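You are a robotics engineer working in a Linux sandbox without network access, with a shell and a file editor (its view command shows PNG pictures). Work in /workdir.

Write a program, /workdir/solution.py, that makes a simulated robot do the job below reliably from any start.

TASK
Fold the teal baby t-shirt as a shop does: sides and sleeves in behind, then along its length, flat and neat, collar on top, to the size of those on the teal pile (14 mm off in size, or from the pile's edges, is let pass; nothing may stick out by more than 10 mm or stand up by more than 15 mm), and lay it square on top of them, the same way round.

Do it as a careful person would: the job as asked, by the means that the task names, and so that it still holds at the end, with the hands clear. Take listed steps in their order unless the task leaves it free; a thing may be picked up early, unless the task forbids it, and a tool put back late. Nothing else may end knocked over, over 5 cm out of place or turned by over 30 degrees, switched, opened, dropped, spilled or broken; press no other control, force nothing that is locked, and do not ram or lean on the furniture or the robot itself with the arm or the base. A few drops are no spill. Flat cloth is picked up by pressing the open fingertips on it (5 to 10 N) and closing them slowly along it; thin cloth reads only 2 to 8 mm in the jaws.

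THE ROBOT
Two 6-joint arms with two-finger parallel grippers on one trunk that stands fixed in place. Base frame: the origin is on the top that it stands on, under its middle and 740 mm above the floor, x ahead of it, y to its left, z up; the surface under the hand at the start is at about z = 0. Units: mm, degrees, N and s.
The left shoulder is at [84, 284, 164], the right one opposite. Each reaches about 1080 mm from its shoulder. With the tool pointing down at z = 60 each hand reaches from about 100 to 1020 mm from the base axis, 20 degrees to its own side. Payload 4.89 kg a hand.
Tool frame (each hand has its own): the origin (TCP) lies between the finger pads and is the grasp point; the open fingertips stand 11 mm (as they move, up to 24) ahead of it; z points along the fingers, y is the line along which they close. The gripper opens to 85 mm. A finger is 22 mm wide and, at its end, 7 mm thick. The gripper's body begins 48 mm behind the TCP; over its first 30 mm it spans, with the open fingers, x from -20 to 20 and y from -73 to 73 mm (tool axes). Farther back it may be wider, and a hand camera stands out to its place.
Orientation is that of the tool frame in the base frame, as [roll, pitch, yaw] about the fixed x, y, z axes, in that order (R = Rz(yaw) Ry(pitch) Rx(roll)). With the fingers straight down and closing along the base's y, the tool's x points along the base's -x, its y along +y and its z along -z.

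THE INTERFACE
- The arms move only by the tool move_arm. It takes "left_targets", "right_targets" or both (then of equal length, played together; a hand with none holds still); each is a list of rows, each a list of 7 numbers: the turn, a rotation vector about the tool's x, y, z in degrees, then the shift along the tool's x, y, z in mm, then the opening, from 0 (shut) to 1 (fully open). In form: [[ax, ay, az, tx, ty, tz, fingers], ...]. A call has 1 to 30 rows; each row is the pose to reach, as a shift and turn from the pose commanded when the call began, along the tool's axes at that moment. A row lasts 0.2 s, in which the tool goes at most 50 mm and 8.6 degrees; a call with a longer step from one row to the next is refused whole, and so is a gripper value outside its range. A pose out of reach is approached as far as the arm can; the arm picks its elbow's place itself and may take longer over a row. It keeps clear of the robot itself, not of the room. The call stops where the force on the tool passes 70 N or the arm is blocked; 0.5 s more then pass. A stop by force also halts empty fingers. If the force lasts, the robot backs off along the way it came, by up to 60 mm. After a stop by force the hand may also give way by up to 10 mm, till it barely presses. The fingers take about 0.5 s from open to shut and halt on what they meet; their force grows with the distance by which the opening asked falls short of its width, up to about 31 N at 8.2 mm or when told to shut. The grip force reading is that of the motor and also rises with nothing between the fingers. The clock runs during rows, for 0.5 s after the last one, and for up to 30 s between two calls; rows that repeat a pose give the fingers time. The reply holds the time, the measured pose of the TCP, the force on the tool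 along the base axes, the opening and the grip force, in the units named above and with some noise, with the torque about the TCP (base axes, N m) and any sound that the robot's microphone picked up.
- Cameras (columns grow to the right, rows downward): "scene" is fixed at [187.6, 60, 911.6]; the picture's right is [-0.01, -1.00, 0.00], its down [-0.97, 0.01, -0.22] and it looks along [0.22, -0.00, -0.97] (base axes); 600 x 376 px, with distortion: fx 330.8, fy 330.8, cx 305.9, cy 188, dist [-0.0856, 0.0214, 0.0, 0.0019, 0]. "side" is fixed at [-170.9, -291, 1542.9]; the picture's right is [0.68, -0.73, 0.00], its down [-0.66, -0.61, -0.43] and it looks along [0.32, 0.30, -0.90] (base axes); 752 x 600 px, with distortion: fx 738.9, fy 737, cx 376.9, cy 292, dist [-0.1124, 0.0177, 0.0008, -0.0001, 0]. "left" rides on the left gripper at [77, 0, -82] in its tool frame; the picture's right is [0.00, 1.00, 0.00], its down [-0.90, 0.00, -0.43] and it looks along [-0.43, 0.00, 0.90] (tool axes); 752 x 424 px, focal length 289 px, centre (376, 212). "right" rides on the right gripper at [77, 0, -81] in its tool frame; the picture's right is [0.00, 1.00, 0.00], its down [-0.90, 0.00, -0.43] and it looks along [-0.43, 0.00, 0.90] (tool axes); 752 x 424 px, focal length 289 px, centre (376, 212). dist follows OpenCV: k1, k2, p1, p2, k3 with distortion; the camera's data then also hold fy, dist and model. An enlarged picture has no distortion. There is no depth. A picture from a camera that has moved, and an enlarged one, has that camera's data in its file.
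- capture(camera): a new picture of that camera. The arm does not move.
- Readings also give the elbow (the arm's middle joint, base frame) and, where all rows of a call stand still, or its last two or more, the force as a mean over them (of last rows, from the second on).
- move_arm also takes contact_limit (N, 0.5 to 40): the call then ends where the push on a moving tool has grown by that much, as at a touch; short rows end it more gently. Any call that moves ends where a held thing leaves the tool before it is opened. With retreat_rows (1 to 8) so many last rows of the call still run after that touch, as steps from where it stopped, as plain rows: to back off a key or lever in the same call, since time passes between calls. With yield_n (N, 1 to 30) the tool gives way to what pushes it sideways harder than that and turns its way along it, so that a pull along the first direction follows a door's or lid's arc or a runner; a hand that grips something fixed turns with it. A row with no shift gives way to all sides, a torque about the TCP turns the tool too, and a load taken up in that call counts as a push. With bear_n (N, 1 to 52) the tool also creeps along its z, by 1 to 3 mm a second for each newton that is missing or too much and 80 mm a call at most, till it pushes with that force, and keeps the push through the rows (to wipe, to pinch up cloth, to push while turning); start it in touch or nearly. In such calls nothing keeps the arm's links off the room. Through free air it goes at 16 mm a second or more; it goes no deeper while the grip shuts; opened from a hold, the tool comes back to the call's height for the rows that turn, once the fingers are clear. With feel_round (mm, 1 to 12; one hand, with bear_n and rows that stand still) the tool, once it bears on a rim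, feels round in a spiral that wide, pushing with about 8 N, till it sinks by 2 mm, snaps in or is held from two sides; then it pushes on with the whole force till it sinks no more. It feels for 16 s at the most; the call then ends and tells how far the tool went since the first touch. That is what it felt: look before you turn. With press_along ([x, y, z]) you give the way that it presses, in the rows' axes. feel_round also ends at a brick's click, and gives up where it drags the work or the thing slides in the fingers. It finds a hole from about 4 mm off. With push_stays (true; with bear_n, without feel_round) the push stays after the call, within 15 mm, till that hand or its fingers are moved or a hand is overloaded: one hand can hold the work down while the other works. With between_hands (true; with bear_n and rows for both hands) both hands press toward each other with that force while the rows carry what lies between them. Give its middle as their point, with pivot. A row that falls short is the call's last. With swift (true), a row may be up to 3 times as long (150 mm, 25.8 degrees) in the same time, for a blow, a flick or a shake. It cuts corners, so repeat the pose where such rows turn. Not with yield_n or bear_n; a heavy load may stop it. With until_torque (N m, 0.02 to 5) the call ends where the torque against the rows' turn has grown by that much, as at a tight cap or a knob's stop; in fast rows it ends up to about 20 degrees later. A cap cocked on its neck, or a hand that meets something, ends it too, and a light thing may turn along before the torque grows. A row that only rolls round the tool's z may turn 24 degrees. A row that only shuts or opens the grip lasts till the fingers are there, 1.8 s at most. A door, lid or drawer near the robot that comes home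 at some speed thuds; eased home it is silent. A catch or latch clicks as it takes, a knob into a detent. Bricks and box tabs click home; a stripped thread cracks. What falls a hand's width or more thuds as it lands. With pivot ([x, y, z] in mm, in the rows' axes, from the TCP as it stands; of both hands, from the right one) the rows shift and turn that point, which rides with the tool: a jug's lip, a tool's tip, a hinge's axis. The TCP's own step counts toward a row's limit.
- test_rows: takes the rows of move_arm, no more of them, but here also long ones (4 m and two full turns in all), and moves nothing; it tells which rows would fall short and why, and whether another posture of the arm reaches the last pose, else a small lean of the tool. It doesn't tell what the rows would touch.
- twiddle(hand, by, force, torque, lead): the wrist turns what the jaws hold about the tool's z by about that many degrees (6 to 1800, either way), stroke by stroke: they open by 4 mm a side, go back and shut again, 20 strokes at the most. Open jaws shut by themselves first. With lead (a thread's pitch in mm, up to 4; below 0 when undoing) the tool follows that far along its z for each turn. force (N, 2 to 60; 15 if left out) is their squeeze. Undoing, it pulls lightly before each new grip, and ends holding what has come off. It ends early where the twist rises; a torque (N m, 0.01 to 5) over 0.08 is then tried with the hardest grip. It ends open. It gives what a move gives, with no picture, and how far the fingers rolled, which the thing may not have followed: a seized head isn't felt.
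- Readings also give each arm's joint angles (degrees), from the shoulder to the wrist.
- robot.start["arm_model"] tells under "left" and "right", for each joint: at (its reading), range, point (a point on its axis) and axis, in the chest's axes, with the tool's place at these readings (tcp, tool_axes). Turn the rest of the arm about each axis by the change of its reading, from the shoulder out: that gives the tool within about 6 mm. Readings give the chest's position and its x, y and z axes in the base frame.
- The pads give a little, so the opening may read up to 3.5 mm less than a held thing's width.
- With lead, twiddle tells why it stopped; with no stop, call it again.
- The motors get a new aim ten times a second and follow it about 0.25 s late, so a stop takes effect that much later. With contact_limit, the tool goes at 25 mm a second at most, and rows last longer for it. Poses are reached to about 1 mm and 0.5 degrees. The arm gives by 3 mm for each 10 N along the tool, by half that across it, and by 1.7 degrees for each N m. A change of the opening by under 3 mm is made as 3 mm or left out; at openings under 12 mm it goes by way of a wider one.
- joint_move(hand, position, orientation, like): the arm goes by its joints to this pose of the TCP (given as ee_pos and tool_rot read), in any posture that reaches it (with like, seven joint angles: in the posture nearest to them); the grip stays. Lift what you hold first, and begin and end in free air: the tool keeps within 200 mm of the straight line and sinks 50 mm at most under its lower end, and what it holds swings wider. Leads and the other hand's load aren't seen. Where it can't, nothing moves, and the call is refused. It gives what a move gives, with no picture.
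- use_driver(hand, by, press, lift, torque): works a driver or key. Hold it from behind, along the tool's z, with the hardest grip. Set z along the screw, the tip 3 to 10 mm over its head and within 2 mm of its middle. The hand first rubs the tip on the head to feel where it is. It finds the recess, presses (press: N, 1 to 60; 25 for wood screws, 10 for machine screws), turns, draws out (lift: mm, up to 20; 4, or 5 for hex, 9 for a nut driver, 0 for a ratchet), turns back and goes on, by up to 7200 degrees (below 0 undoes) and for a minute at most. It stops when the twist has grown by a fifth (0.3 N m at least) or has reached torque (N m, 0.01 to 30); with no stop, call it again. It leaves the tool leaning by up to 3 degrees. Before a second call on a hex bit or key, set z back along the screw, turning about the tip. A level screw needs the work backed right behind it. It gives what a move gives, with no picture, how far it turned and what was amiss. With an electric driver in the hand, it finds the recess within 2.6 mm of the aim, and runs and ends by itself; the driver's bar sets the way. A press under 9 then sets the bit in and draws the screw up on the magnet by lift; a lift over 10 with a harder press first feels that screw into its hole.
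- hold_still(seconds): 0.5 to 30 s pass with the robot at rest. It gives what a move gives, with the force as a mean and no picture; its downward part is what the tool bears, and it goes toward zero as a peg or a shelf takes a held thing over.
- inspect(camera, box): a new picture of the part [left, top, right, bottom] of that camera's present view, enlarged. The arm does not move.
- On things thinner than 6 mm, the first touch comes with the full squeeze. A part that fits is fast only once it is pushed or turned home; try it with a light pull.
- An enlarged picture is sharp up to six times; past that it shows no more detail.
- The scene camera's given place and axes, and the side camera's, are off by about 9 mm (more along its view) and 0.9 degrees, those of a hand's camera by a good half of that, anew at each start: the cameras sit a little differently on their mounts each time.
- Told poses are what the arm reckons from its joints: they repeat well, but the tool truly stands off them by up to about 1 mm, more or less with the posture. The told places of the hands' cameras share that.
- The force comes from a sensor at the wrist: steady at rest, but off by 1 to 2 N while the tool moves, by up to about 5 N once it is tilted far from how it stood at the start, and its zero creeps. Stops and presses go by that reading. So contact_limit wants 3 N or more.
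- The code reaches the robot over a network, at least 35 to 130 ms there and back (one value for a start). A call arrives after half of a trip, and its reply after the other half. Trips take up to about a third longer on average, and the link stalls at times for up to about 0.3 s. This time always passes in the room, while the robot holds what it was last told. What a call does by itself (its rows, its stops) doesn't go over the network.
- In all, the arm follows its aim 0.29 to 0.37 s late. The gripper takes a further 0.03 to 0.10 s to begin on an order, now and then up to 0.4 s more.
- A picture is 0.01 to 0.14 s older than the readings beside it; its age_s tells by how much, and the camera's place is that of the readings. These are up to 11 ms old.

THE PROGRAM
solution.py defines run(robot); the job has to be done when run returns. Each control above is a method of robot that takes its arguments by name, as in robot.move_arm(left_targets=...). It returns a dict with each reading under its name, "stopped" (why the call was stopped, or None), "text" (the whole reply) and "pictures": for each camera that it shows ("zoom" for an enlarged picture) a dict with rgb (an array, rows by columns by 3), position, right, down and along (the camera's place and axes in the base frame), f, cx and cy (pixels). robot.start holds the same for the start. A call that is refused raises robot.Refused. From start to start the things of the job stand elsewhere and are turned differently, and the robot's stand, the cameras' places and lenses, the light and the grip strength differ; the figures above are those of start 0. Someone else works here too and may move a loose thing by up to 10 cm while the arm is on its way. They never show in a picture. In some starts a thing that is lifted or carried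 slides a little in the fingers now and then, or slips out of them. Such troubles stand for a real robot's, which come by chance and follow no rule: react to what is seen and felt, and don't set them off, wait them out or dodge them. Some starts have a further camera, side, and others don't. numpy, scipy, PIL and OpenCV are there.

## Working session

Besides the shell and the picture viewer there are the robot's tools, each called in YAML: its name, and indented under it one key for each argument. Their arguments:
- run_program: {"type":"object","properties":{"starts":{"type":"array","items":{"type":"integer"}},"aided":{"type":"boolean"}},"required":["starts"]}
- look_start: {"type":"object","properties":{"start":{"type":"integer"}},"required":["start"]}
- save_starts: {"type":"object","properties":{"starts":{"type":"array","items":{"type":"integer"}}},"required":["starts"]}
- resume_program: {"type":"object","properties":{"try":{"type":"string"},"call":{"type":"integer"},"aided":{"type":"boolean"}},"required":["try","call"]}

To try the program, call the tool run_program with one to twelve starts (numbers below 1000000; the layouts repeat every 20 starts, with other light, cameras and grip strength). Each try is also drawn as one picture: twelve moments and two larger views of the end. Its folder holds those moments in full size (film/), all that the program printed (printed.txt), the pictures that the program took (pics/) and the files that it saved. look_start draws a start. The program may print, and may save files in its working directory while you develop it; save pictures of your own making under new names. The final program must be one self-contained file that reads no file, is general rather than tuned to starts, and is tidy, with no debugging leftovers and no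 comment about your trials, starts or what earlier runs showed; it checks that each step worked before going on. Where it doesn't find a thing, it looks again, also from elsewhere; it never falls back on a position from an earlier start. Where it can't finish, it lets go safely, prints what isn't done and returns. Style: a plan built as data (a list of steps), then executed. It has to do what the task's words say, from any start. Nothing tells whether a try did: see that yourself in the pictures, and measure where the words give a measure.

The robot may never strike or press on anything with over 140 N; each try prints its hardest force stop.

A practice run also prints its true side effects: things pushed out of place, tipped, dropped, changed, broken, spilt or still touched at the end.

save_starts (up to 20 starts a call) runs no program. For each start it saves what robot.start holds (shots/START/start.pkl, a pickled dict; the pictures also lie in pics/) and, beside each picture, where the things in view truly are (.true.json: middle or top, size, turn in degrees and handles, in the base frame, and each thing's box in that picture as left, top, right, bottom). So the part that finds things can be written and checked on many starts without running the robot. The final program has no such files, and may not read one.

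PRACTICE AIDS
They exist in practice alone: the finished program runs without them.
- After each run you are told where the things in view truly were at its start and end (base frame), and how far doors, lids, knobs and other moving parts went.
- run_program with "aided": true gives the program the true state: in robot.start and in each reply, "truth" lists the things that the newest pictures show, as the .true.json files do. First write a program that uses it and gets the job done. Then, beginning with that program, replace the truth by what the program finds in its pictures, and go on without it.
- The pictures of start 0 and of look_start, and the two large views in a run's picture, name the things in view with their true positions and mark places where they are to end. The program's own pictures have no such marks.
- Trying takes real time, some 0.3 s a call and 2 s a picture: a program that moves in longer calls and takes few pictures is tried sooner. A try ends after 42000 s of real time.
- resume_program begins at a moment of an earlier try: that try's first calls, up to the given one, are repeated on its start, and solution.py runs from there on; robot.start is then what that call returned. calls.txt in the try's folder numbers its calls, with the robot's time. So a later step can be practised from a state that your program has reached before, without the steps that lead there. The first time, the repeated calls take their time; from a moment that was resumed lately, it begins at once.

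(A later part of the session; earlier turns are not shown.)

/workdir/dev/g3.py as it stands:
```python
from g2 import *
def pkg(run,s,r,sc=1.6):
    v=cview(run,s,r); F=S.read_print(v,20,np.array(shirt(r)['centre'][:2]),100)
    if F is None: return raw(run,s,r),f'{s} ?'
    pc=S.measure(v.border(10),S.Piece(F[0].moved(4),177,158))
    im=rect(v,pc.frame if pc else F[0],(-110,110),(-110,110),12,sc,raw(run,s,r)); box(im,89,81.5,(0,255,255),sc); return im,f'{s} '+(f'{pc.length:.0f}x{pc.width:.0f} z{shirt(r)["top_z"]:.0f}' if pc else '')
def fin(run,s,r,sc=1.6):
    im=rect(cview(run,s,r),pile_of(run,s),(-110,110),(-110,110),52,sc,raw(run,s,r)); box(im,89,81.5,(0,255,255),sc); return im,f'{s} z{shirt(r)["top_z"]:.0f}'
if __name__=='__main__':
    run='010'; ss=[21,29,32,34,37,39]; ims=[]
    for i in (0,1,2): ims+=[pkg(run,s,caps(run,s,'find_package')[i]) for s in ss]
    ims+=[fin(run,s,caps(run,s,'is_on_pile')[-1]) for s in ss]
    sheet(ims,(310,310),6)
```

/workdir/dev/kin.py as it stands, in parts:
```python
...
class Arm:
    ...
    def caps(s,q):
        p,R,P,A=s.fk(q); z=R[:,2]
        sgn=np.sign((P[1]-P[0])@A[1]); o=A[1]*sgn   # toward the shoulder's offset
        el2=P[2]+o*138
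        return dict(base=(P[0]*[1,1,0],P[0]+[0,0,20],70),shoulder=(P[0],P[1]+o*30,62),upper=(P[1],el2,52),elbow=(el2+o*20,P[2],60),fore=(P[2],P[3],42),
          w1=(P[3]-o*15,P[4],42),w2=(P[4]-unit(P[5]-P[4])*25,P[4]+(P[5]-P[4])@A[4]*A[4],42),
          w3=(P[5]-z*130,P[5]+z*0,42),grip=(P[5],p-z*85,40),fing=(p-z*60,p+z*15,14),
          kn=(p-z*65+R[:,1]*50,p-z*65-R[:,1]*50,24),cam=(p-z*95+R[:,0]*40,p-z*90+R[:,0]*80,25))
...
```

View /workdir/view/a.png

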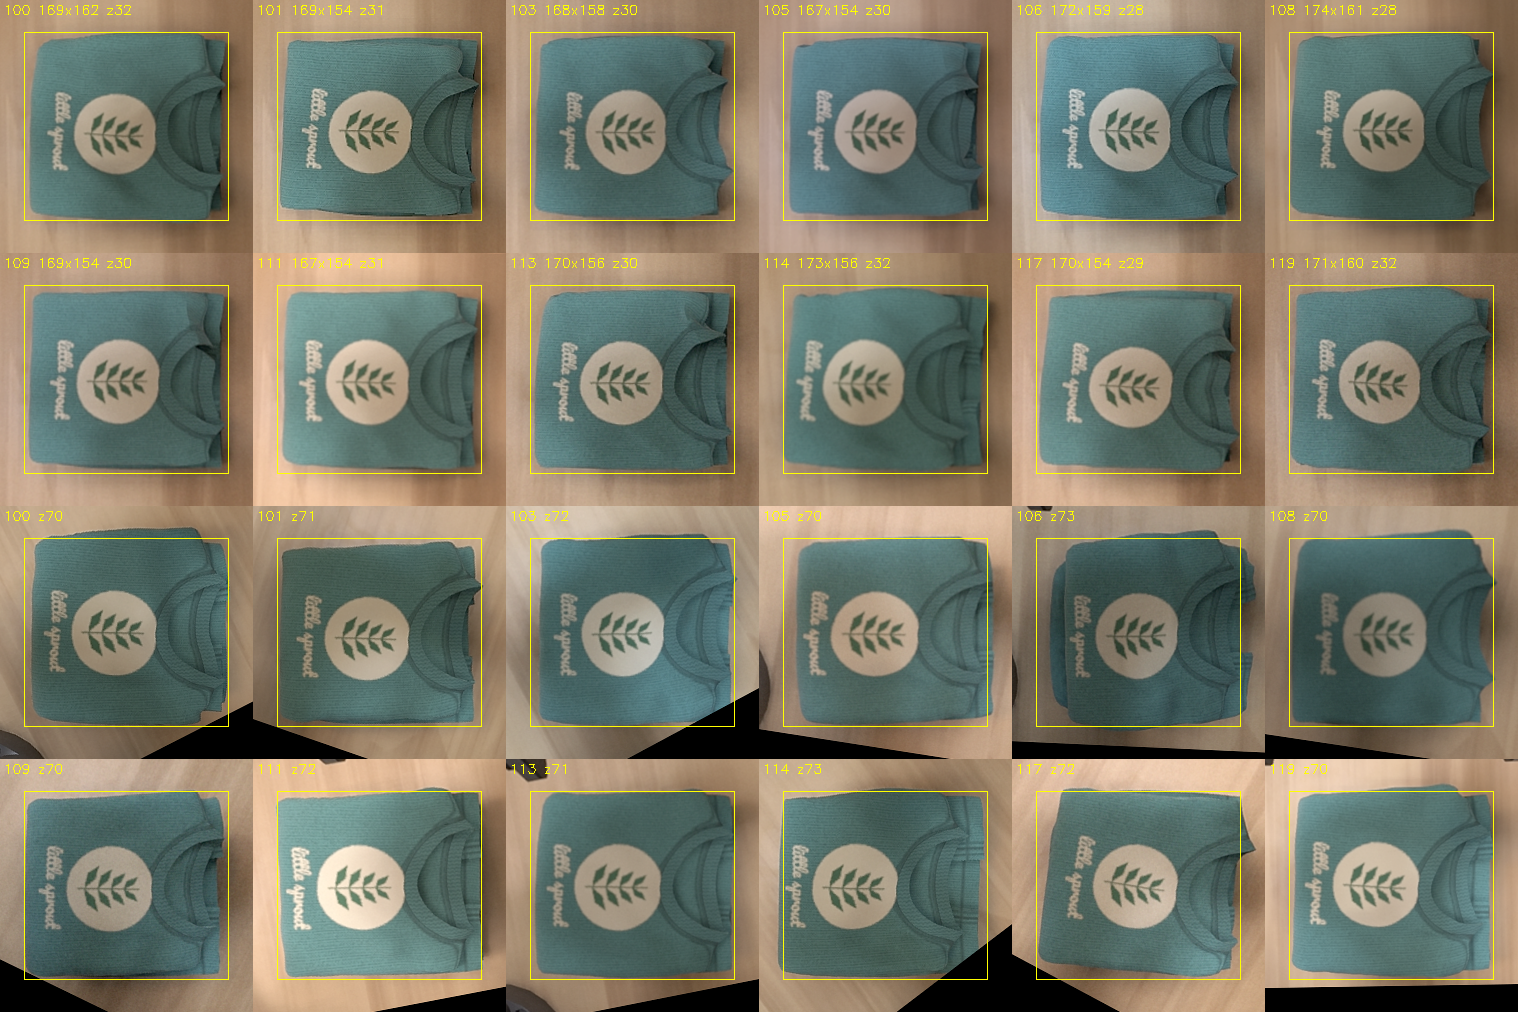

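```bash
cd /workdir/dev; export OMP_NUM_THREADS=1; for s in 106 117 105; do echo == $s; grep -n -A200 'is_pressed' ../runs/013_start$s/log.txt | grep -v "^.*<.*take" | cut -c1-230 | sed -n 1,75p | sed 's/ q \[.*//' | grep -v "'turned" ; done
```

```text
== 106
186:[65 is_pressed.is_halved] t=124.0 wall=2132 rows=7 stop=None
187-     l [335.8, -37.4, 192.6] [-179.9, -12.8, 90.2] F [0.0, 1.4, 0.4] w 85.3
188-     r [261.0, -219.9, 210.8] [179.9, 0.3, -90.2] F [0.1, 0.2, -0.3] w 85.3
189:<66 is_pressed.is_halved left> [{'centre': [329.0, 23.0, 11.0], 'top_z': 28.0, 'own_corners': [[411.0, 44.0, 10.0], [410.0, -9.0, 11.0], [342.0, 60.0, 17.0], [337.0, 3.0, 12.0]], 'lies_open': 0.28, 'neck': [410.0, 18.0, 7.0]}]
190-  -> read_print (F(326.4,18.7,-4.0), 35.4)
191-  -> measure (F(333.5,21.3,-1.8), 169.3, 156.8)
192-  -> carry_out None
193-[67 lay_on_pile.measure_pile] t=127.1 wall=2143 rows=10 stop=None
194-     l [330.0, 300.2, 209.7] [-179.8, 0.1, 135.0] F [0.1, 0.6, -0.3] w 85.3
195-     r [279.6, -297.7, 183.2] [-179.9, -12.7, -89.9] F [0.4, 0.0, -0.2] w 85.3
196-<68 lay_on_pile.measure_pile right> [{'centre': [329.0, 23.0, 11.0], 'top_z': 28.0, 'own_corners': [[411.0, 44.0, 10.0], [410.0, -9.0, 11.0], [342.0, 60.0, 17.0], [337.0, 3.0, 12.0]], 'lies_open': 0.28, 'neck': [410.0, 18.0, 7
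197-  -> read_print (F(255.2,-351.5,3.4), 36.9)
198-  -> read_print (F(255.4,-351.5,3.4), 36.6)
199-  -> measure (F(264.0,-357.6,3.1), 168.7, 153.7)
200-[69 lay_on_pile.take] t=129.9 wall=2152 rows=9 stop=None
201-     l [403.0, 81.2, 80.1] [-169.8, -0.2, 88.3] F [0.5, 0.8, -0.1] w 42.0
202-     r [392.5, -40.8, 79.9] [170.0, -0.3, -91.6] F [-0.4, 0.3, -0.3] w 42.4
205-[72 lay_on_pile.take] t=131.5 wall=2174 rows=2 stop=None
206-     l [404.1, 80.9, 33.3] [-170.2, 0.0, 87.9] F [0.0, 0.2, 0.2] w 42.0
207-     r [392.5, -41.0, 33.0] [169.8, 0.3, -92.1] F [-0.3, 0.1, 0.0] w 42.4
208-[73 take.press] t=133.1 wall=2237 rows=4 stop=None
209-     l [403.2, 79.9, 25.8] [-170.3, 0.0, 87.9] F [-0.5, 0.9, 5.0] w 42.0
210-     r [391.7, -40.3, 28.6] [170.2, 0.3, -92.2] F [1.5, -0.8, 6.6] w 43.3
211-[74 take.press] t=137.1 wall=2478 rows=13 stop=None
212-     l [383.7, 81.7, 29.9] [-170.2, 0.4, 88.1] F [3.0, -0.3, 7.6] w 8.8
213-     r [374.0, -40.6, 30.3] [169.7, 0.1, -91.9] F [2.0, 1.4, 7.2] w 8.4
214-  -> take {left: ([418.76, 80.24], -1.8, -91.8, (42.0, 10, 14, 4.3)), right: ([408.35, -41.49], -1.8, 88.2, (42.0, 10, 14, 4.3))}
215-[75 lay_on_pile.lift] t=139.8 wall=2616 rows=9 stop=None
216-     l [316.1, 85.4, 227.8] [-171.9, 4.5, 88.5] F [0.1, 0.6, -0.5] w 8.0
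217-     r [305.1, -40.4, 227.6] [171.9, 4.6, -92.0] F [0.0, 0.7, -0.6] w 8.0
218-[76 lay_on_pile.bring] t=143.5 wall=2800 rows=15 stop=None
219-     l [255.8, -276.3, 224.8] [-158.8, 37.2, 100.3] F [0.4, -2.7, -2.7] w 8.0
220-     r [255.9, -399.8, 224.9] [160.6, -27.1, -82.1] F [0.9, 2.2, -0.5] w 8.0
221-<77 lay_on_pile.pile_has_moved left> [{'centre': [244.0, -355.0, 157.0], 'top_z': 245.0, 'own_corners': [[265.0, -310.0, 232.0], [263.0, -381.0, 199.0], [242.0, -321.0, 164.0], [237.0, -374.0, 169.0]], 'lies_open': 0.09, 'neck
222-  -> read_print (F(253.7,-347.4,61.8), 36.1)
223-[78 lay_on_pile.lower] t=147.6 wall=2992 rows=15 stop=None
224-     l [298.9, -284.6, 113.4] [-171.5, 15.1, 94.5] F [-0.3, 0.0, -0.6] w 8.0
225-     r [299.5, -412.6, 113.8] [171.9, -5.2, -86.4] F [-0.3, 0.5, -0.5] w 7.6
226-[79 lay_on_pile.release] t=149.8 wall=3058 rows=7 stop=None
227-     l [321.8, -284.9, 142.1] [-172.1, 15.0, 94.3] F [0.0, 0.2, -0.9] w 46.3
228-     r [321.5, -410.7, 141.2] [171.9, -5.1, -86.4] F [0.1, -0.1, -0.7] w 46.1
229-[80 is_on_pile.is_halved] t=153.6 wall=3066 rows=15 stop=None
230-     l [331.9, 299.0, 210.2] [-179.9, -0.1, 134.9] F [0.0, 0.1, -0.1] w 85.3
231-     r [280.0, -300.1, 193.6] [-179.9, -12.3, -90.1] F [0.3, -0.3, -0.7] w 85.3
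232-<81 is_on_pile.is_halved right> [{'centre': [271.0, -357.0, 52.0], 'top_z': 74.0, 'own_corners': [[365.0, -316.0, 40.0], [364.0, -380.0, 44.0], [259.0, -325.0, 55.0], [286.0, -371.0, 49.0]], 'lies_open': 0.29, 'neck': [336.0, 
233-  -> read_print (F(256.9,-361.4,1.6), 35.6)
234-  -> measure (F(274.8,-357.1,8.8), 173.5, 164.6)
235-  -> carry_out None
236-[82 flatten.pat] t=157.6 wall=3080 rows=15 stop=None
237-     l [315.4, -287.5, 108.7] [-171.7, 14.8, 92.5] F [1.3, 0.3, -0.5] w 23.7
238-     r [320.2, -417.1, 109.7] [172.0, -5.1, -88.4] F [0.0, 0.5, -0.7] w 24.4
239-[83 flatten.pat] t=159.0 wall=3102 rows=3 stop=None
240-     l [317.4, -289.0, 78.2] [-171.7, 14.9, 92.5] F [-0.1, -0.2, -0.5] w 23.9
241-     r [321.1, -416.6, 78.8] [172.0, -5.1, -87.9] F [-0.1, 0.0, -0.3] w 24.4
242-[84 pat.press] t=161.2 wall=3225 rows=4 stop=None
243-     l [318.8, -293.9, 70.5] [-172.7, 15.3, 92.4] F [6.2, 1.4, 9.7] w 24.8
244-     r [321.5, -417.4, 71.2] [172.6, -4.8, -87.9] F [5.6, 0.4, 10.2] w 22.0
245-[85 pat.press] t=162.2 wall=3285 rows=1 stop=None
246-     l [317.9, -288.0, 70.1] [-171.8, 15.0, 92.7] F [6.7, 1.0, 10.7] w 24.8
247-     r [321.1, -416.5, 71.1] [172.1, -5.3, -88.0] F [5.7, 0.7, 10.0] w 22.0
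248-[86 flatten.pat] t=164.0 wall=3331 rows=2 stop=None
249-     l [313.7, -288.6, 102.2] [-170.9, 14.6, 92.9] F [1.0, -0.1, -1.6] w 23.9
250-     r [317.6, -416.2, 105.7] [171.1, -5.1, -87.9] F [-0.2, 0.1, -1.1] w 23.9
251:[87 is_pressed.is_halved] t=168.0 wall=3340 rows=16 stop=None
252-     l [327.6, 299.7, 209.8] [-179.9, 0.5, 134.9] F [-0.1, -0.1, -0.4] w 85.3
253-     r [280.4, -301.3, 194.0] [179.9, -12.2, -89.8] F [0.3, -0.6, -0.3] w 85.3
254:<88 is_pressed.is_halved right> 
255-  -> read_print (F(263.5,-360.1,2.1), 35.3)
256-  -> measure (F(275.2,-355.9,8.7), 175.3, 163.4)
257-  -> carry_out None
258-  -> carry_out None
259-  -> carry_out None
260-end {rig: Rig, fixed_cameras: (scene), overview: None, view: View, spot: [263.78, -358.18], floor: 41.8, shirt: F(170.3,47.9,4.2), sides_in: (1, -1), package: (F(270.3,-356.7,2.1), 169.3, 156.8), outline: (F(275.2,-355.9,8.7),
== 117
183:[64 is_pressed.is_halved] t=118.7 wall=2078 rows=7 stop=None
184-     l [333.8, -34.1, 192.9] [-179.9, -12.7, 90.0] F [-0.3, -0.2, -0.1] w 85.2
185-     r [260.2, -219.5, 210.9] [-179.9, 0.1, -90.0] F [0.1, -0.5, 0.0] w 85.2
186:<65 is_pressed.is_halved left> [{'centre': [329.0, 24.0, 11.0], 'top_z': 29.0, 'own_corners': [[410.0, 52.0, 10.0], [410.0, 2.0, 12.0], [341.0, 71.0, 21.0], [347.0, -15.0, 9.0]], 'lies_open': 0.27, 'neck': [408.0, 17.0, 7.0]}]
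187-  -> read_print (F(326.8,17.5,-6.5), 35.0)
188-  -> measure (F(333.2,23.6,0.2), 167.5, 151.9)
189-  -> carry_out None
190-[66 lay_on_pile.measure_pile] t=121.6 wall=2089 rows=10 stop=None
191-     l [330.8, 299.5, 210.7] [179.9, 0.2, 134.8] F [0.0, -0.7, -0.6] w 85.2
192-     r [295.2, -238.2, 183.2] [179.9, -12.7, -90.0] F [-0.4, -0.2, 0.1] w 85.2
193-<67 lay_on_pile.measure_pile right> [{'centre': [329.0, 24.0, 11.0], 'top_z': 29.0, 'own_corners': [[410.0, 52.0, 10.0], [410.0, 2.0, 12.0], [341.0, 71.0, 21.0], [347.0, -15.0, 9.0]], 'lies_open': 0.27, 'neck': [408.0, 17.0, 7
194-  -> read_print (F(309.0,-306.9,29.7), 36.6)
195-  -> read_print (F(309.0,-306.9,29.7), 36.6)
196-  -> measure (F(319.4,-308.6,28.6), 170.8, 156.2)
197-[68 lay_on_pile.take] t=124.2 wall=2100 rows=8 stop=None
198-     l [399.0, 84.6, 80.4] [-169.7, 0.0, 90.3] F [-0.4, 0.5, -0.3] w 42.5
199-     r [399.7, -37.2, 80.9] [170.0, 0.0, -89.7] F [-0.2, -0.3, 0.5] w 42.0
202-[71 lay_on_pile.take] t=125.7 wall=2124 rows=2 stop=None
203-     l [399.1, 84.3, 31.9] [-169.9, -0.1, 90.1] F [-0.1, -0.4, 0.4] w 42.5
204-     r [400.0, -38.3, 32.6] [170.0, -0.1, -89.7] F [-0.2, -0.1, 1.1] w 42.0
205-[72 take.press] t=127.2 wall=2174 rows=4 stop=None
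206-     l [398.4, 84.4, 25.9] [-169.9, -0.1, 90.1] F [-0.2, 0.3, 2.4] w 42.5
207-     r [399.2, -37.9, 28.0] [170.0, 0.0, -89.7] F [0.3, -0.6, 1.4] w 42.0
208-[73 take.press] t=128.7 wall=2237 rows=4 stop=None
209-     l [398.3, 84.4, 25.8] [-170.2, -0.1, 90.1] F [0.1, 0.5, 6.0] w 42.7
210-     r [399.2, -37.8, 26.4] [170.2, 0.0, -89.8] F [1.4, -1.6, 5.5] w 42.5
211-[74 take.press] t=132.0 wall=2435 rows=13 stop=None
212-     l [380.4, 82.6, 29.6] [-169.9, 0.3, 90.2] F [2.1, -0.7, 6.8] w 8.4
213-     r [381.9, -38.4, 30.8] [169.9, 0.3, -89.6] F [2.0, 0.1, 7.1] w 7.7
214-  -> take {left: ([414.81, 83.99], 0.2, -89.8, (42.0, 10, 14, 4.3)), right: ([415.79, -38.01], 0.2, 90.2, (42.0, 10, 14, 4.3))}
215-[75 lay_on_pile.lift] t=134.5 wall=2566 rows=9 stop=None
216-     l [312.1, 85.7, 227.4] [-172.2, 4.5, 90.9] F [0.0, -0.5, -1.2] w 7.9
217-     r [313.2, -40.4, 227.0] [171.8, 4.6, -90.1] F [-0.3, 0.0, 0.3] w 6.7
218-[76 lay_on_pile.bring] t=138.0 wall=2729 rows=14 stop=None
219-     l [273.2, -241.5, 223.7] [-158.2, 37.1, 125.9] F [1.5, -0.8, -1.5] w 7.9
220-     r [334.1, -349.4, 225.4] [160.4, -27.0, -56.9] F [0.2, 2.4, -0.3] w 6.7
221-<77 lay_on_pile.pile_has_moved left> [{'centre': [299.0, -309.0, 156.0], 'top_z': 248.0, 'own_corners': [[300.0, -269.0, 226.0], [319.0, -327.0, 221.0], [270.0, -272.0, 166.0], [320.0, -344.0, 179.0]], 'lies_open': 0.09, 'neck
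222-  -> read_print (F(306.5,-304.5,24.3), 37.3)
223-[78 lay_on_pile.lower] t=141.9 wall=2920 rows=15 stop=None
224-     l [320.1, -228.8, 111.9] [-172.1, 15.1, 119.8] F [-0.2, -0.9, -0.4] w 7.9
225-     r [381.2, -341.7, 110.8] [172.1, -5.4, -61.0] F [-0.4, 0.2, -0.1] w 6.7
226-[79 lay_on_pile.release] t=144.0 wall=2992 rows=7 stop=None
227-     l [339.3, -221.5, 139.1] [-171.7, 15.0, 119.6] F [0.1, 0.2, -1.1] w 46.3
228-     r [399.3, -330.6, 140.8] [172.1, -5.0, -61.0] F [0.2, -0.1, 0.0] w 45.6
229-[80 is_on_pile.is_halved] t=147.5 wall=3002 rows=14 stop=None
230-     l [330.3, 299.9, 211.7] [-179.7, 0.1, 134.8] F [-0.1, -0.4, -0.3] w 84.7
231-     r [319.8, -251.5, 193.1] [179.7, -12.6, -90.0] F [0.3, -0.3, -0.2] w 85.2
232-<81 is_on_pile.is_halved right> [{'centre': [317.0, -303.0, 51.0], 'top_z': 72.0, 'own_corners': [[381.0, -234.0, 50.0], [405.0, -290.0, 52.0], [298.0, -262.0, 56.0], [364.0, -322.0, 50.0]], 'lies_open': 0.28, 'neck': [391.0, 
233-  -> read_print (F(317.9,-309.6,18.8), 35.9)
234-  -> measure (F(324.1,-301.2,25.6), 171.6, 155.3)
235-  !! let_go Trouble('the shirt has come to lie askew on the pile')
236-[82 _let2.let_go] t=149.0 wall=3008 rows=3 stop=None
237-     l [330.6, 300.0, 217.5] [-179.8, 0.0, 134.8] F [0.1, 0.0, -0.5] w 84.7
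238-     r [320.0, -251.4, 198.4] [179.7, -12.6, -90.0] F [0.2, -0.1, -0.5] w 85.2
239-[83 is_on_pile.is_halved] t=150.3 wall=3012 rows=3 stop=None
240-     l [329.7, 299.9, 210.8] [179.8, -0.3, 135.4] F [0.3, -0.3, 0.3] w 84.7
241-     r [318.7, -251.2, 193.4] [-179.8, -12.2, -90.1] F [0.1, 0.0, -0.1] w 84.7
242-<84 is_on_pile.is_halved right> [{'centre': [317.0, -303.0, 51.0], 'top_z': 72.0, 'own_corners': [[381.0, -234.0, 50.0], [405.0, -290.0, 52.0], [298.0, -262.0, 56.0], [364.0, -322.0, 50.0]], 'lies_open': 0.28, 'neck': [391.0, 
243-  -> read_print (F(317.9,-309.8,19.0), 35.9)
244-  -> measure (F(324.2,-301.3,25.6), 171.6, 155.4)
245-  !! let_go Trouble('the shirt has come to lie askew on the pile')
246-[85 _let2.let_go] t=151.8 wall=3018 rows=3 stop=None
247-     l [329.8, 299.9, 217.1] [179.8, -0.3, 135.3] F [-0.2, 0.2, -0.4] w 84.7
248-     r [318.7, -251.2, 200.1] [-179.8, -12.2, -90.2] F [0.3, -0.5, -0.2] w 85.2
249-[86 is_on_pile.is_halved] t=153.1 wall=3021 rows=3 stop=None
250-     l [329.8, 299.9, 210.9] [179.9, 0.4, 134.8] F [0.1, 0.0, 0.1] w 84.7
251-     r [319.6, -251.1, 192.8] [-179.8, -12.7, -89.6] F [0.5, -0.5, 0.3] w 84.7
252-<87 is_on_pile.is_halved right> [{'centre': [317.0, -303.0, 51.0], 'top_z': 72.0, 'own_corners': [[381.0, -234.0, 50.0], [405.0, -290.0, 52.0], [298.0, -262.0, 56.0], [364.0, -322.0, 50.0]], 'lies_open': 0.28, 'neck': [391.0, 
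253-  -> read_print (F(317.8,-309.7,19.0), 35.9)
254-  -> measure (F(324.1,-301.3,25.6), 171.6, 155.2)
255-  -> carry_out the shirt has come to lie askew on the pile
256-  !! let_go None
257-[88 _let2.let_go] t=154.6 wall=3027 rows=3 stop=None
258-     l [330.1, 300.0, 216.8] [179.9, 0.4, 134.8] F [0.1, -0.2, 0.0] w 84.7
259-     r [319.8, -251.1, 199.1] [-179.8, -12.7, -89.6] F [0.7, 0.0, -0.6] w 85.2
== 105
183:[64 is_pressed.is_halved] t=119.8 wall=1945 rows=7 stop=None
184-     l [335.1, -35.2, 193.3] [180.0, -12.5, 89.8] F [-1.6, 0.6, -0.7] w 85.1
185-     r [260.0, -220.0, 210.7] [179.8, 0.0, -90.0] F [-0.1, 0.1, -1.2] w 84.8
186:<65 is_pressed.is_halved left> [{'centre': [329.0, 24.0, 11.0], 'top_z': 30.0, 'own_corners': [[412.0, 48.0, 9.0], [411.0, 0.0, 11.0], [346.0, 68.0, 16.0], [322.0, 0.0, 8.0]], 'lies_open': 0.27, 'neck': [409.0, 19.0, 12.0]}]
187-  -> read_print (F(326.5,18.1,-2.8), 35.3)
188-  -> measure (F(334.4,22.0,-0.2), 164.7, 151.4)
189-  -> carry_out None
190-[66 lay_on_pile.measure_pile] t=122.7 wall=1955 rows=10 stop=None
191-     l [329.6, 300.0, 210.9] [-179.7, -0.1, 135.1] F [-0.9, 0.2, 0.3] w 85.1
192-     r [280.2, -258.2, 183.3] [179.9, -12.5, -90.0] F [-0.4, -0.5, -0.6] w 84.8
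193-<67 lay_on_pile.measure_pile right> [{'centre': [329.0, 24.0, 11.0], 'top_z': 30.0, 'own_corners': [[412.0, 48.0, 9.0], [411.0, 0.0, 11.0], [346.0, 68.0, 16.0], [322.0, 0.0, 8.0]], 'lies_open': 0.27, 'neck': [409.0, 19.0, 12.0
194-  -> read_print (F(243.0,-326.8,7.3), 36.8)
195-  -> read_print (F(243.3,-326.8,7.3), 36.6)
196-  -> measure (F(251.9,-332.3,8.9), 169.0, 153.9)
197-[68 lay_on_pile.take] t=125.3 wall=1964 rows=8 stop=None
198-     l [402.5, 82.1, 79.7] [-170.0, -0.1, 89.9] F [-0.9, 0.4, 0.2] w 41.9
199-     r [400.9, -40.2, 80.9] [170.0, -0.1, -90.2] F [-0.9, 0.0, -1.0] w 41.6
202-[71 lay_on_pile.take] t=126.7 wall=1984 rows=2 stop=None
203-     l [402.6, 82.2, 32.9] [-170.0, 0.0, 89.9] F [-0.5, 0.5, 0.5] w 41.9
204-     r [399.9, -39.9, 32.4] [170.0, 0.0, -90.2] F [-0.8, -0.3, -1.1] w 41.6
205-[72 take.press] t=128.2 wall=2034 rows=4 stop=None
206-     l [401.2, 82.2, 25.8] [-170.0, 0.0, 89.9] F [0.0, -0.3, 3.8] w 41.9
207-     r [399.3, -40.1, 25.7] [170.5, 0.0, -90.2] F [1.5, -1.6, 9.5] w 42.2
208-[73 take.press] t=131.6 wall=2225 rows=13 stop=None
209-     l [383.6, 81.7, 30.5] [-170.0, 0.1, 89.4] F [2.6, -0.1, 8.2] w 8.2
210-     r [381.1, -39.5, 29.4] [169.7, 0.3, -90.4] F [1.6, 0.3, 6.2] w 9.2
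211-  -> take {left: ([417.98, 81.85], -0.2, -90.2, (42.0, 10, 14, 4.3)), right: ([415.86, -40.15], -0.2, 89.8, (42.0, 10, 14, 4.3))}
212-[74 lay_on_pile.lift] t=134.1 wall=2350 rows=9 stop=None
213-     l [315.0, 84.2, 227.3] [-172.0, 4.9, 90.3] F [0.5, 0.1, -0.2] w 7.9
214-     r [313.0, -42.0, 227.6] [172.0, 4.9, -90.5] F [-1.5, 0.1, -1.7] w 8.9
215-[75 lay_on_pile.bring] t=137.6 wall=2504 rows=14 stop=None
216-     l [234.4, -252.7, 223.7] [-159.0, 37.0, 105.8] F [0.7, 0.5, -1.3] w 7.9
217-     r [252.9, -375.8, 226.8] [160.2, -27.5, -76.1] F [1.0, -0.6, 0.4] w 8.9
218-<76 lay_on_pile.pile_has_moved left> [{'centre': [236.0, -330.0, 153.0], 'top_z': 245.0, 'own_corners': [[248.0, -283.0, 229.0], [255.0, -349.0, 214.0], [219.0, -292.0, 158.0], [246.0, -355.0, 157.0]], 'lies_open': 0.08, 'neck
219-  -> read_print (F(241.8,-322.5,31.5), 36.5)
220-[77 lay_on_pile.lower] t=141.4 wall=2693 rows=15 stop=None
221-     l [280.6, -258.5, 112.7] [-172.0, 15.2, 99.9] F [0.4, 1.1, 0.7] w 7.6
222-     r [297.9, -384.1, 114.0] [171.9, -5.1, -80.9] F [-1.1, 0.3, 0.0] w 8.2
223-[78 lay_on_pile.release] t=143.6 wall=2761 rows=7 stop=None
224-     l [301.4, -256.0, 141.9] [-171.6, 14.7, 100.3] F [0.6, 1.4, -0.4] w 45.9
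225-     r [319.0, -379.9, 141.7] [172.2, -4.9, -80.5] F [0.2, -0.1, -0.7] w 46.5
226-[79 is_on_pile.is_halved] t=147.3 wall=2771 rows=15 stop=None
227-     l [330.2, 299.9, 208.3] [-179.7, 0.2, 135.0] F [-0.8, 0.5, -0.7] w 85.1
228-     r [280.6, -274.6, 192.7] [180.0, -12.3, -90.0] F [0.7, -1.1, -0.5] w 85.1
229-<80 is_on_pile.is_halved right> [{'centre': [251.0, -329.0, 51.0], 'top_z': 70.0, 'own_corners': [[338.0, -279.0, 49.0], [348.0, -341.0, 49.0], [235.0, -296.0, 55.0], [264.0, -354.0, 48.0]], 'lies_open': 0.29, 'neck': [326.0, 
230-  -> read_print (F(243.5,-334.1,4.7), 36.4)
231-  -> measure (F(259.2,-328.4,11.1), 168.7, 156.3)
232-  -> carry_out None
233-[81 flatten.pat] t=151.2 wall=2783 rows=15 stop=None
234-     l [300.5, -256.5, 106.7] [-172.0, 14.7, 95.8] F [0.4, 1.9, -0.3] w 24.4
235-     r [310.8, -385.1, 110.6] [171.9, -5.5, -85.1] F [-0.1, -0.3, -0.8] w 24.1
236-[82 flatten.pat] t=152.5 wall=2803 rows=3 stop=None
237-     l [299.8, -256.8, 78.1] [-171.6, 15.1, 95.9] F [0.4, 1.3, 0.8] w 24.4
238-     r [310.1, -384.0, 77.8] [171.9, -4.8, -85.1] F [-0.4, -0.6, -0.3] w 24.1
239-[83 pat.press] t=154.1 wall=2876 rows=4 stop=None
240-     l [299.1, -258.9, 71.1] [-171.7, 15.0, 95.9] F [1.7, 3.1, 4.1] w 24.4
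241-     r [310.2, -385.0, 71.4] [172.4, -4.7, -85.1] F [0.9, 2.1, 9.9] w 24.4
242-[84 pat.press] t=155.6 wall=2951 rows=4 stop=None
243-     l [299.5, -259.0, 70.7] [-171.9, 15.0, 95.9] F [1.1, 4.4, 8.5] w 24.4
244-     r [310.2, -385.1, 71.5] [172.4, -4.7, -85.2] F [0.5, 1.6, 9.7] w 24.4
245-[85 pat.press] t=156.5 wall=2988 rows=1 stop=None
246-     l [299.8, -258.4, 70.7] [-171.9, 15.1, 95.9] F [1.0, 1.9, 9.0] w 24.4
247-     r [311.2, -384.5, 71.6] [172.1, -4.8, -84.7] F [0.6, -0.4, 9.2] w 24.8
248-[86 flatten.pat] t=157.6 wall=3021 rows=2 stop=None
249-     l [299.4, -256.6, 104.6] [-171.5, 14.9, 95.6] F [0.4, 0.6, -0.5] w 24.4
250-     r [309.1, -384.1, 105.9] [171.5, -5.2, -84.6] F [-0.5, -0.8, -1.3] w 24.1
251:[87 is_pressed.is_halved] t=161.3 wall=3029 rows=15 stop=None
252-     l [329.5, 299.4, 211.2] [-179.9, 0.1, 134.9] F [0.2, 0.5, -0.2] w 84.8
253-     r [280.8, -271.8, 193.4] [179.9, -12.5, -90.3] F [0.1, -1.4, -0.3] w 85.1
254:<88 is_pressed.is_halved right> 
255-  -> read_print (F(244.8,-334.4,4.5), 36.4)
256-  -> measure (F(260.1,-328.8,11.6), 168.8, 157.1)
257-  -> carry_out None
258-  -> carry_out None
259-  -> carry_out None
```

```bash
cd /workdir/dev; export OMP_NUM_THREADS=1; cat g4.py h2.py h3.py; python h3.py 013; cat v10.py v11.py v12.py | head -150
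```

```text
from g3 import *
def loc(F,pts): pts=np.array(pts,float).reshape(-1,3); return np.round(np.c_[F.local(pts[:,:2]),pts[:,2]]).astype(int)
def ordered(L): return L[np.argsort(np.arctan2(L[:,1],L[:,0]))]
if __name__=='__main__':
  for run in sys.argv[1:]:
    for s in starts(run):
        r=caps(run,s,'is_on_pile')
        if not r: continue
        t=shirt(r[-1]); P=pile_of(run,s)
        if t['centre'][2]<40: continue
        print(run,s,'corners',*ordered(loc(P,t['corners'])).tolist(),'neck',*loc(P,t['neck']).tolist(),'c',*loc(P,t['centre']).tolist(),'hem',*loc(P,t['own_corners'][:2]).tolist(),t['top_z'])
from g4 import *
def capx(run,s,tag): return [r for r in caps(run,s,tag.split('.')[0]) if f'_{tag}_' in r['file']]
def fin2(run,s,r,sc=1.4):
    im=rect(cview(run,s,r),pile_of(run,s),(-110,110),(-110,110),52,sc,raw(run,s,r)); box(im,89,81.5,(0,255,255),sc); return im,f'{s} z{shirt(r)["top_z"]:.0f}'
if __name__=='__main__':
    run=sys.argv[1]; ss=list(map(int,sys.argv[2:])); ims=[]
    ims+=[pkg(run,s,capx(run,s,'is_halved')[0],1.4) for s in ss]
    ims+=[pkg(run,s,caps(run,s,'is_turned')[-1],1.4) for s in ss]
    ims+=[fin2(run,s,caps(run,s,'is_on_pile')[0]) for s in ss]
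    sheet(ims,(308,308),len(ss))
from h2 import *
def stage(run,s,r,floor=0):
    v=cview(run,s,r); t=shirt(r); F=S.read_print(v,floor+20,np.array(t['centre'][:2]),100)
    pc=F and S.measure(v.border(floor+14),S.Piece(F[0].moved(4),170,160))
    if not pc: return '?'
    f=pc.frame.moved(-pc.length/2); oc=f.local(np.array(t['own_corners'])[:2,:2]); n=f.local(t['neck'][:2]); d=f.local(F[0].origin)
    ang=np.degrees(np.arctan2(oc[0,0]-oc[1,0],abs(oc[0,1]-oc[1,1])))
    return f"{pc.length:.0f}x{pc.width:.0f} hem{oc[:,0].mean():4.0f}{oc[:,1].mean():3.0f} a{ang:3.0f} neck{n[0]:4.0f}{n[1]:3.0f} d{d[0]:3.0f}{d[1]:3.0f} t{S.wrap(F[0].heading-f.heading):3.0f} z{t['top_z']-floor:3.0f}"
if __name__=='__main__':
    run=sys.argv[1]
    for s in starts(run):
        a=capx(run,s,'is_halved'); b=caps(run,s,'is_turned'); c=caps(run,s,'is_on_pile'); d=caps(run,s,'_clear')
        print('%3d'%s,' | '.join([stage(run,s,r[i],fl) for r,i,fl in ((a,0,0),(b,0,0),(c,0,40),(d,-1,40)) if r]))
100 164x162 hem 160  4 a -5 neck 156 -6 d 73 -8 t -1 z 41 | 165x159 hem 161  3 a -0 neck 154 -4 d 74 -6 t -3 z 41 | 169x167 hem 166  4 a  5 neck 154 -6 d 71 -5 t -2 z 30
101 163x152 hem 158  1 a  1 neck 151 -7 d 76 -4 t -5 z 37 | 165x152 hem 159  2 a  3 neck 158 -6 d 76 -4 t -6 z 32 | 171x153 hem 167  3 a  4 neck 160 -2 d 75 -3 t -5 z 33
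103 161x156 hem 154 -1 a -2 neck 142 -1 d 78 -5 t -3 z 39 | 165x155 hem 156  0 a -0 neck 153  0 d 78 -5 t  0 z 39 | 168x160 hem 167 -3 a  4 neck 154  1 d 72 -2 t -5 z 32
105 162x152 hem 155  2 a -3 neck 144 -3 d 76 -4 t -4 z 37 | 164x151 hem 158  2 a  1 neck 158 -5 d 75 -5 t -3 z 37 | 170x157 hem 171  2 a  2 neck 153 -1 d 68 -3 t -6 z 30
106 168x157 hem 155  1 a -4 neck 159 -2 d 78 -3 t -3 z 35 | 169x155 hem 160  0 a -1 neck 160  1 d 78 -3 t -1 z 33 | 175x166 hem 178 -5 a 10 neck 149 -3 d 69 -2 t -7 z 34
108 170x159 hem 154  1 a  3 neck 162 -0 d 79 -4 t -2 z 38 | 171x158 hem 154  1 a  6 neck 162  0 d 80 -3 t -3 z 38 | 173x163 hem 161 -2 a  4 neck 160 -4 d 80 -4 t -5 z 31
109 164x152 hem 162  2 a -6 neck 151  0 d 76 -2 t -4 z 37 | 166x151 hem 162 -0 a -3 neck 156 -2 d 77 -2 t -3 z 32 | 170x155 hem 171 -0 a  4 neck 156 -1 d 73 -2 t -6 z 31
111 163x151 hem 159  1 a -4 neck 154 -3 d 72 -3 t -2 z 35 | 164x150 hem 158  1 a -1 neck 152  0 d 73 -3 t -0 z 34 | 174x155 hem 172 -0 a  4 neck 155  1 d 72 -2 t -4 z 32
113 164x154 hem 162  4 a  3 neck 156 -3 d 74 -3 t -2 z 36 | 166x153 hem 159  3 a  6 neck 153 -3 d 74 -3 t -2 z 35 | 171x157 hem 169  1 a  5 neck 157 -4 d 72 -2 t -3 z 31
114 167x154 hem 163  5 a  1 neck 153 -7 d 69 -4 t -4 z 36 | 168x152 hem 162  3 a  2 neck 146 -1 d 66 -4 t -1 z 34 | 177x158 hem 175 -3 a  7 neck 148 -2 d 66 -2 t -3 z 33
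117 164x151 hem 157  3 a -2 neck 143 -6 d 78 -6 t -7 z 36 | 168x151 hem 161  3 a -1 neck 158 -7 d 79 -7 t -6 z 32 | 171x155 hem 165  6 a  2 neck 157 -5 d 76 -5 t -7 z 32
119 168x157 hem 156  6 a  3 neck 154 -2 d 74 -2 t -2 z 35 | 168x155 hem 162  3 a  7 neck 151 -3 d 74 -2 t -1 z 32 | 170x160 hem 170 -1 a  6 neck 151 -0 d 70 -2 t -6 z 31
_K = [0]
def _vary(robot):
    global TURN_FORCE
    _K[0] = k = int(abs(robot.start['pictures']['scene']['position'][0]) * 10) % 3
    TURN_FORCE = (4, 6, 8)[k]; _note('variant', k)
def _pat(self, frame, spots, force):
    rig = self.rig
    for u, v in spots:
        aims = {h: pose(frame(u, v * s), 12, frame.heading - 90 * s, 24) for h, s in SIDE.items()}
        rig.travel({h: at_height(a, 42) for h, a in aims.items()}, 42)
        rig.move({h: [a] for h, a in aims.items()}, 15)
        rig.press({h: [a] for h, a in aims.items()}, force)
        rig.move({h: [at_height(a, 45)] for h, a in aims.items()}, 20)
def _halve(self):
    _side('side_strip', self.shirt(260, 0), 0, (-90,)); Job.halve(self)
def _turn(self):
    _side('side_half', self.package.frame.origin, 0, (-90,)); Job.turn_round(self)
def _lay(self):
    f = self.package.frame
    _side('side_turned', f.origin, 0, (-90, -130))
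    _pat(self, f, [(-self.package.length / 2 + 20, 64)], (8, 15, 30)[_K[0]])
    _side('side_patted', f.origin, 0, (-90,))
    self.package = self.find_package(f)
    Job.lay_on_pile(self)
def _clear(self):
    pass
for _i, _f in ((4, _halve), (5, _turn), (6, _lay)): PLAN[_i] = PLAN[_i]._replace(act=_f)
_KEYS = {0: [187.6, 60.0, 911.6], 2: [99.6, 126.4, 898.3], 3: [285.2, 62.6, 918.9], 4: [116.1, 76.3, 911.0], 6: [134.9, 4.8, 871.4], 7: [172.7, 120.1, 874.9], 8: [113.3, 64.1, 900.5], 11: [138.3, 181.3, 916.6], 13: [82.3, 154.7, 895.9], 15: [193.8, 147.1, 909.0], 16: [191.9, 63.1, 891.5], 18: [172.7, 126.5, 890.8]}
_K = [0]
def _vary(robot):
    global TURN_BACK
    _K[0] = i = list(_KEYS).index(_which(robot, _KEYS))
    TURN_BACK = (0, 8, 16)[i % 3]; _note('variant', i, 'back', TURN_BACK, 'full', i // 3 % 2, 'strip', i // 6)
def _halve(self):
    if _K[0] // 6:
        f = self.shirt; self.forget_views()
        pat(self.rig, f, [(150, 66), (195, 66), (250, 64)]); self.survey()
    Job.halve(self)
def _flat(self):
    f, rig = self.package.frame, self.rig
    Job.flatten(self)
    if _K[0] // 3 % 2:
        for spot in ((-10, 60), (45, 60)):
            _snap('z', 'left'); pat(rig, f, [spot])
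        _snap('z', 'left')
        aim = pose(f(-64, 0), 12, f.heading + 180, 50)
        rig.move({h: [pose(f(45, 150 * s), 70, f.heading - 90 * s, 24)] for h, s in SIDE.items()})
        rig.travel({'left': PARKED['left'], 'right': at_height(aim, 42)})
        rig.move({'right': [aim]}, 15); rig.press({'right': [aim]}, PAT_FORCE); rig.move({'right': [at_height(aim, 50)]}, 20)
def _clear(self):
    f = self.package.frame
    for spot in ((52, 62),):
        pat(self.rig, self.pile.frame, [spot], self.pile_top + 4); _snap('zp', 'right')
    self.forget_views(); self.survey(); Job.clear_hands(self); _K[0] = -1
_ih, _if, _ic = _step('halve'), _step('flatten'), _step('clear_hands')
PLAN[_ih] = PLAN[_ih]._replace(act=_halve); PLAN[_if] = PLAN[_if]._replace(act=_flat)
PLAN[_ic] = PLAN[_ic]._replace(act=_clear, is_done=lambda j: _K[0] < 0)
def _start():
    import os, re
    m = re.search(r'start(\d+)$', os.getcwd()); return int(m.group(1)) if m else 0
def _vary(robot):
    Load.LET_GO = (28, 40, 54)[_start() // 20 % 3]; _note('variant', Load.LET_GO)
_lower = Load.lower
def _lower2(self, frame, top):
    rig = self.rig
    for lean, back in (((22, 38), 0), ((22, 38), 15), ((0, 0), 0)):
        aims = {hand: [pose(frame.world(self.spots[hand] + (-self.DRAG - back - self.hang, 0)), top + self.hang + dz, frame.heading - 90 * side, 0,
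                            -(np.array(lean) + side * SPLAY) @ frame.axes) for dz in (20, 0)] for hand, side in SIDE.items()}
        try:
            rep = rig.robot.test_rows(**{h + '_targets': rig.targets(h, a) for h, a in aims.items()})
            _note('test', lean, back, {k: v for k, v in rep.items() if k not in rig.state or k in ('stopped',)})
        except Exception as e: _note('test failed', repr(e))
    _lower(self, frame, top)
Load.lower = _lower2
```

```bash
cd /workdir/dev; export OMP_NUM_THREADS=1; python - <<'E'
from h2 import *
r=caps('013',106,'is_on_pile')[-1]; print(r['truth'])
E
python g4.py 013; python g4.py 012; ls ../runs/013_start106 ../runs/013_start106/film
```

```text
[{'name': 'teal baby t-shirt', 'centre': [271.0, -357.0, 52.0], 'corners': [[199.0, -436.0, 53.0], [361.0, -426.0, 43.0], [356.0, -275.0, 26.0], [191.0, -293.0, 54.0]], 'top_z': 74.0, 'own_corners': [[365.0, -316.0, 40.0], [364.0, -380.0, 44.0], [259.0, -325.0, 55.0], [286.0, -371.0, 49.0]], 'lies_open': 0.29, 'neck': [336.0, -351.0, 46.0]}, {'name': 'folded teal baby t-shirt', 'centre': [265.0, -357.0, 30.0], 'size': [163.0, 178.0, 20.0], 'yaw': -87.0, 'tilt': 0, 'foot_top_z': [20.0, 40.0]}, {'name': 'folded teal baby t-shirt', 'centre': [262.0, -354.0, 10.0], 'size': [163.0, 178.0, 20.0], 'yaw': -90.0, 'tilt': 0, 'foot_top_z': [-2.0, 22.0]}]
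013 100 corners [-83, -68, 44] [84, -66, 48] [83, 82, 38] [-79, 74, 52] neck [72, 0, 46] c [-5, 5, 51] hem [86, 40, 52] [82, -19, 51] 70.0
013 101 corners [-87, -74, 48] [82, -78, 48] [80, 77, 47] [-84, 70, 54] neck [73, -2, 47] c [-7, 0, 51] hem [82, 36, 50] [79, -29, 51] 73.0
013 103 corners [-79, -70, 50] [85, -77, 47] [85, 80, 39] [-76, 73, 56] neck [74, 6, 46] c [-4, 3, 51] hem [87, 34, 51] [85, -28, 50] 72.0
013 105 corners [-74, -70, 44] [93, -72, 41] [88, 82, 34] [-75, 73, 49] neck [76, 4, 46] c [-1, 3, 51] hem [93, 39, 49] [93, -24, 49] 70.0
013 106 corners [-69, -74, 53] [93, -73, 43] [96, 78, 26] [-69, 69, 54] neck [72, 3, 46] c [7, 1, 52] hem [103, 37, 40] [99, -27, 44] 74.0
013 108 corners [-84, -74, 57] [77, -78, 49] [74, 80, 43] [-77, 76, 47] neck [75, 2, 48] c [-7, 1, 51] hem [77, 38, 50] [75, -29, 51] 71.0
013 109 corners [-86, -75, 48] [83, -77, 47] [79, 80, 44] [-87, 69, 51] neck [68, 2, 46] c [-9, 0, 51] hem [84, 36, 50] [82, -29, 51] 71.0
013 111 corners [-81, -71, 48] [89, -74, 46] [86, 83, 45] [-81, 71, 63] neck [69, 5, 46] c [-6, 2, 51] hem [87, 35, 50] [85, -25, 52] 72.0
013 113 corners [-79, -75, 48] [88, -74, 48] [86, 81, 38] [-69, 78, 46] neck [73, 0, 46] c [-5, 1, 51] hem [88, 36, 51] [84, -27, 51] 71.0
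013 114 corners [-91, -71, 52] [82, -74, 53] [86, 80, 42] [-85, 73, 59] neck [56, 2, 46] c [-13, 1, 52] hem [85, 33, 51] [80, -28, 54] 73.0
013 117 corners [-85, -59, 52] [79, -71, 53] [92, 81, 43] [-66, 83, 44] neck [78, -6, 48] c [0, 6, 51] hem [89, 35, 50] [83, -25, 52] 72.0
013 119 corners [-84, -68, 57] [86, -72, 50] [87, 80, 46] [-81, 75, 47] neck [67, 5, 46] c [-5, 3, 52] hem [88, 33, 51] [84, -24, 51] 71.0
012 42 corners [-87, -73, 50] [80, -88, 46] [90, 68, 44] [-73, 70, 51] neck [69, 2, 46] c [-8, -3, 51] hem [87, 23, 51] [80, -39, 51] 71.0
012 51 corners [-88, -79, 51] [69, -93, 57] [81, 49, 42] [-75, 67, 55] neck [64, -3, 47] c [-9, -8, 53] hem [85, 19, 53] [72, -46, 49] 77.0
012 56 corners [-81, -74, 43] [88, -81, 41] [89, 73, 48] [-78, 69, 43] neck [65, 2, 47] c [-6, -2, 51] hem [92, 26, 51] [86, -32, 50] 71.0
012 62 corners [-73, -87, 55] [83, -77, 52] [81, 70, 40] [-86, 61, 45] neck [69, 7, 47] c [-6, -5, 51] hem [86, 27, 50] [71, -35, 51] 71.0
012 66 corners [-78, -82, 49] [78, -77, 60] [87, 68, 37] [-80, 66, 55] neck [67, 4, 46] c [-5, -5, 53] hem [89, 25, 50] [74, -34, 49] 75.0
012 71 corners [-80, -83, 41] [79, -80, 48] [79, 68, 42] [-82, 59, 51] neck [68, 6, 47] c [-9, -6, 51] hem [84, 24, 50] [75, -33, 52] 70.0
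012 76 corners [-85, -73, 60] [79, -77, 51] [78, 78, 47] [-86, 72, 46] neck [63, 5, 46] c [-11, 2, 51] hem [84, 34, 51] [79, -30, 50] 71.0
012 82 corners [-83, -75, 51] [79, -80, 42] [88, 71, 41] [-76, 68, 53] neck [68, 0, 47] c [-6, -2, 51] hem [88, 26, 50] [81, -30, 53] 73.0
012 86 corners [-69, -90, 50] [67, -65, 70] [95, 64, 34] [-77, 68, 49] neck [67, 14, 58] c [-2, -5, 54] hem [95, 21, 48] [58, -26, 52] 79.0
012 91 corners [-81, -77, 49] [87, -82, 46] [87, 74, 42] [-79, 65, 47] neck [69, 6, 46] c [-5, -4, 51] hem [87, 27, 50] [85, -34, 51] 72.0
012 96 corners [-80, -73, 49] [87, -78, 51] [92, 70, 43] [-66, 69, 56] neck [72, 1, 48] c [1, -4, 53] hem [94, 23, 49] [84, -31, 53] 72.0
../runs/013_start106:
calls.pkl
calls.txt
film
film.png
log.txt
my_002_place_shirt_left.png
my_003_place_shirt_right.png
my_008_place_shirt_left.png
my_009_place_shirt_right.png
my_011_true_cameras_right.png
my_013_true_cameras_right.png
my_015_true_cameras_right.png
my_017_true_cameras_left.png
my_019_true_cameras_left.png
my_021_true_cameras_left.png
my_023_fold_side.take_left.png
my_024_fold_side.take_right.png
my_031_side_is_in_left.png
my_033_fold_side.take_left.png
my_034_fold_side.take_right.png
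my_041_side_is_in_left.png
my_043_halve.take_left.png
my_044_halve.take_right.png
my_051_is_halved_left.png
my_058_is_turned.is_halved_left.png
my_066_is_pressed.is_halved_left.png
my_068_lay_on_pile.measure_pile_right.png
my_070_lay_on_pile.take_left.png
my_071_lay_on_pile.take_right.png
my_077_lay_on_pile.pile_has_moved_left.png
my_081_is_on_pile.is_halved_right.png
my_088_is_pressed.is_halved_right.png
pics
printed.txt
solution.py
start.pkl

../runs/013_start106/film:
00_0s.png
01_17s.png
02_33s.png
03_48s.png
04_62s.png
05_76s.png
06_93s.png
07_108s.png
08_122s.png
09_137s.png
10_158s.png
11_168s.png
```

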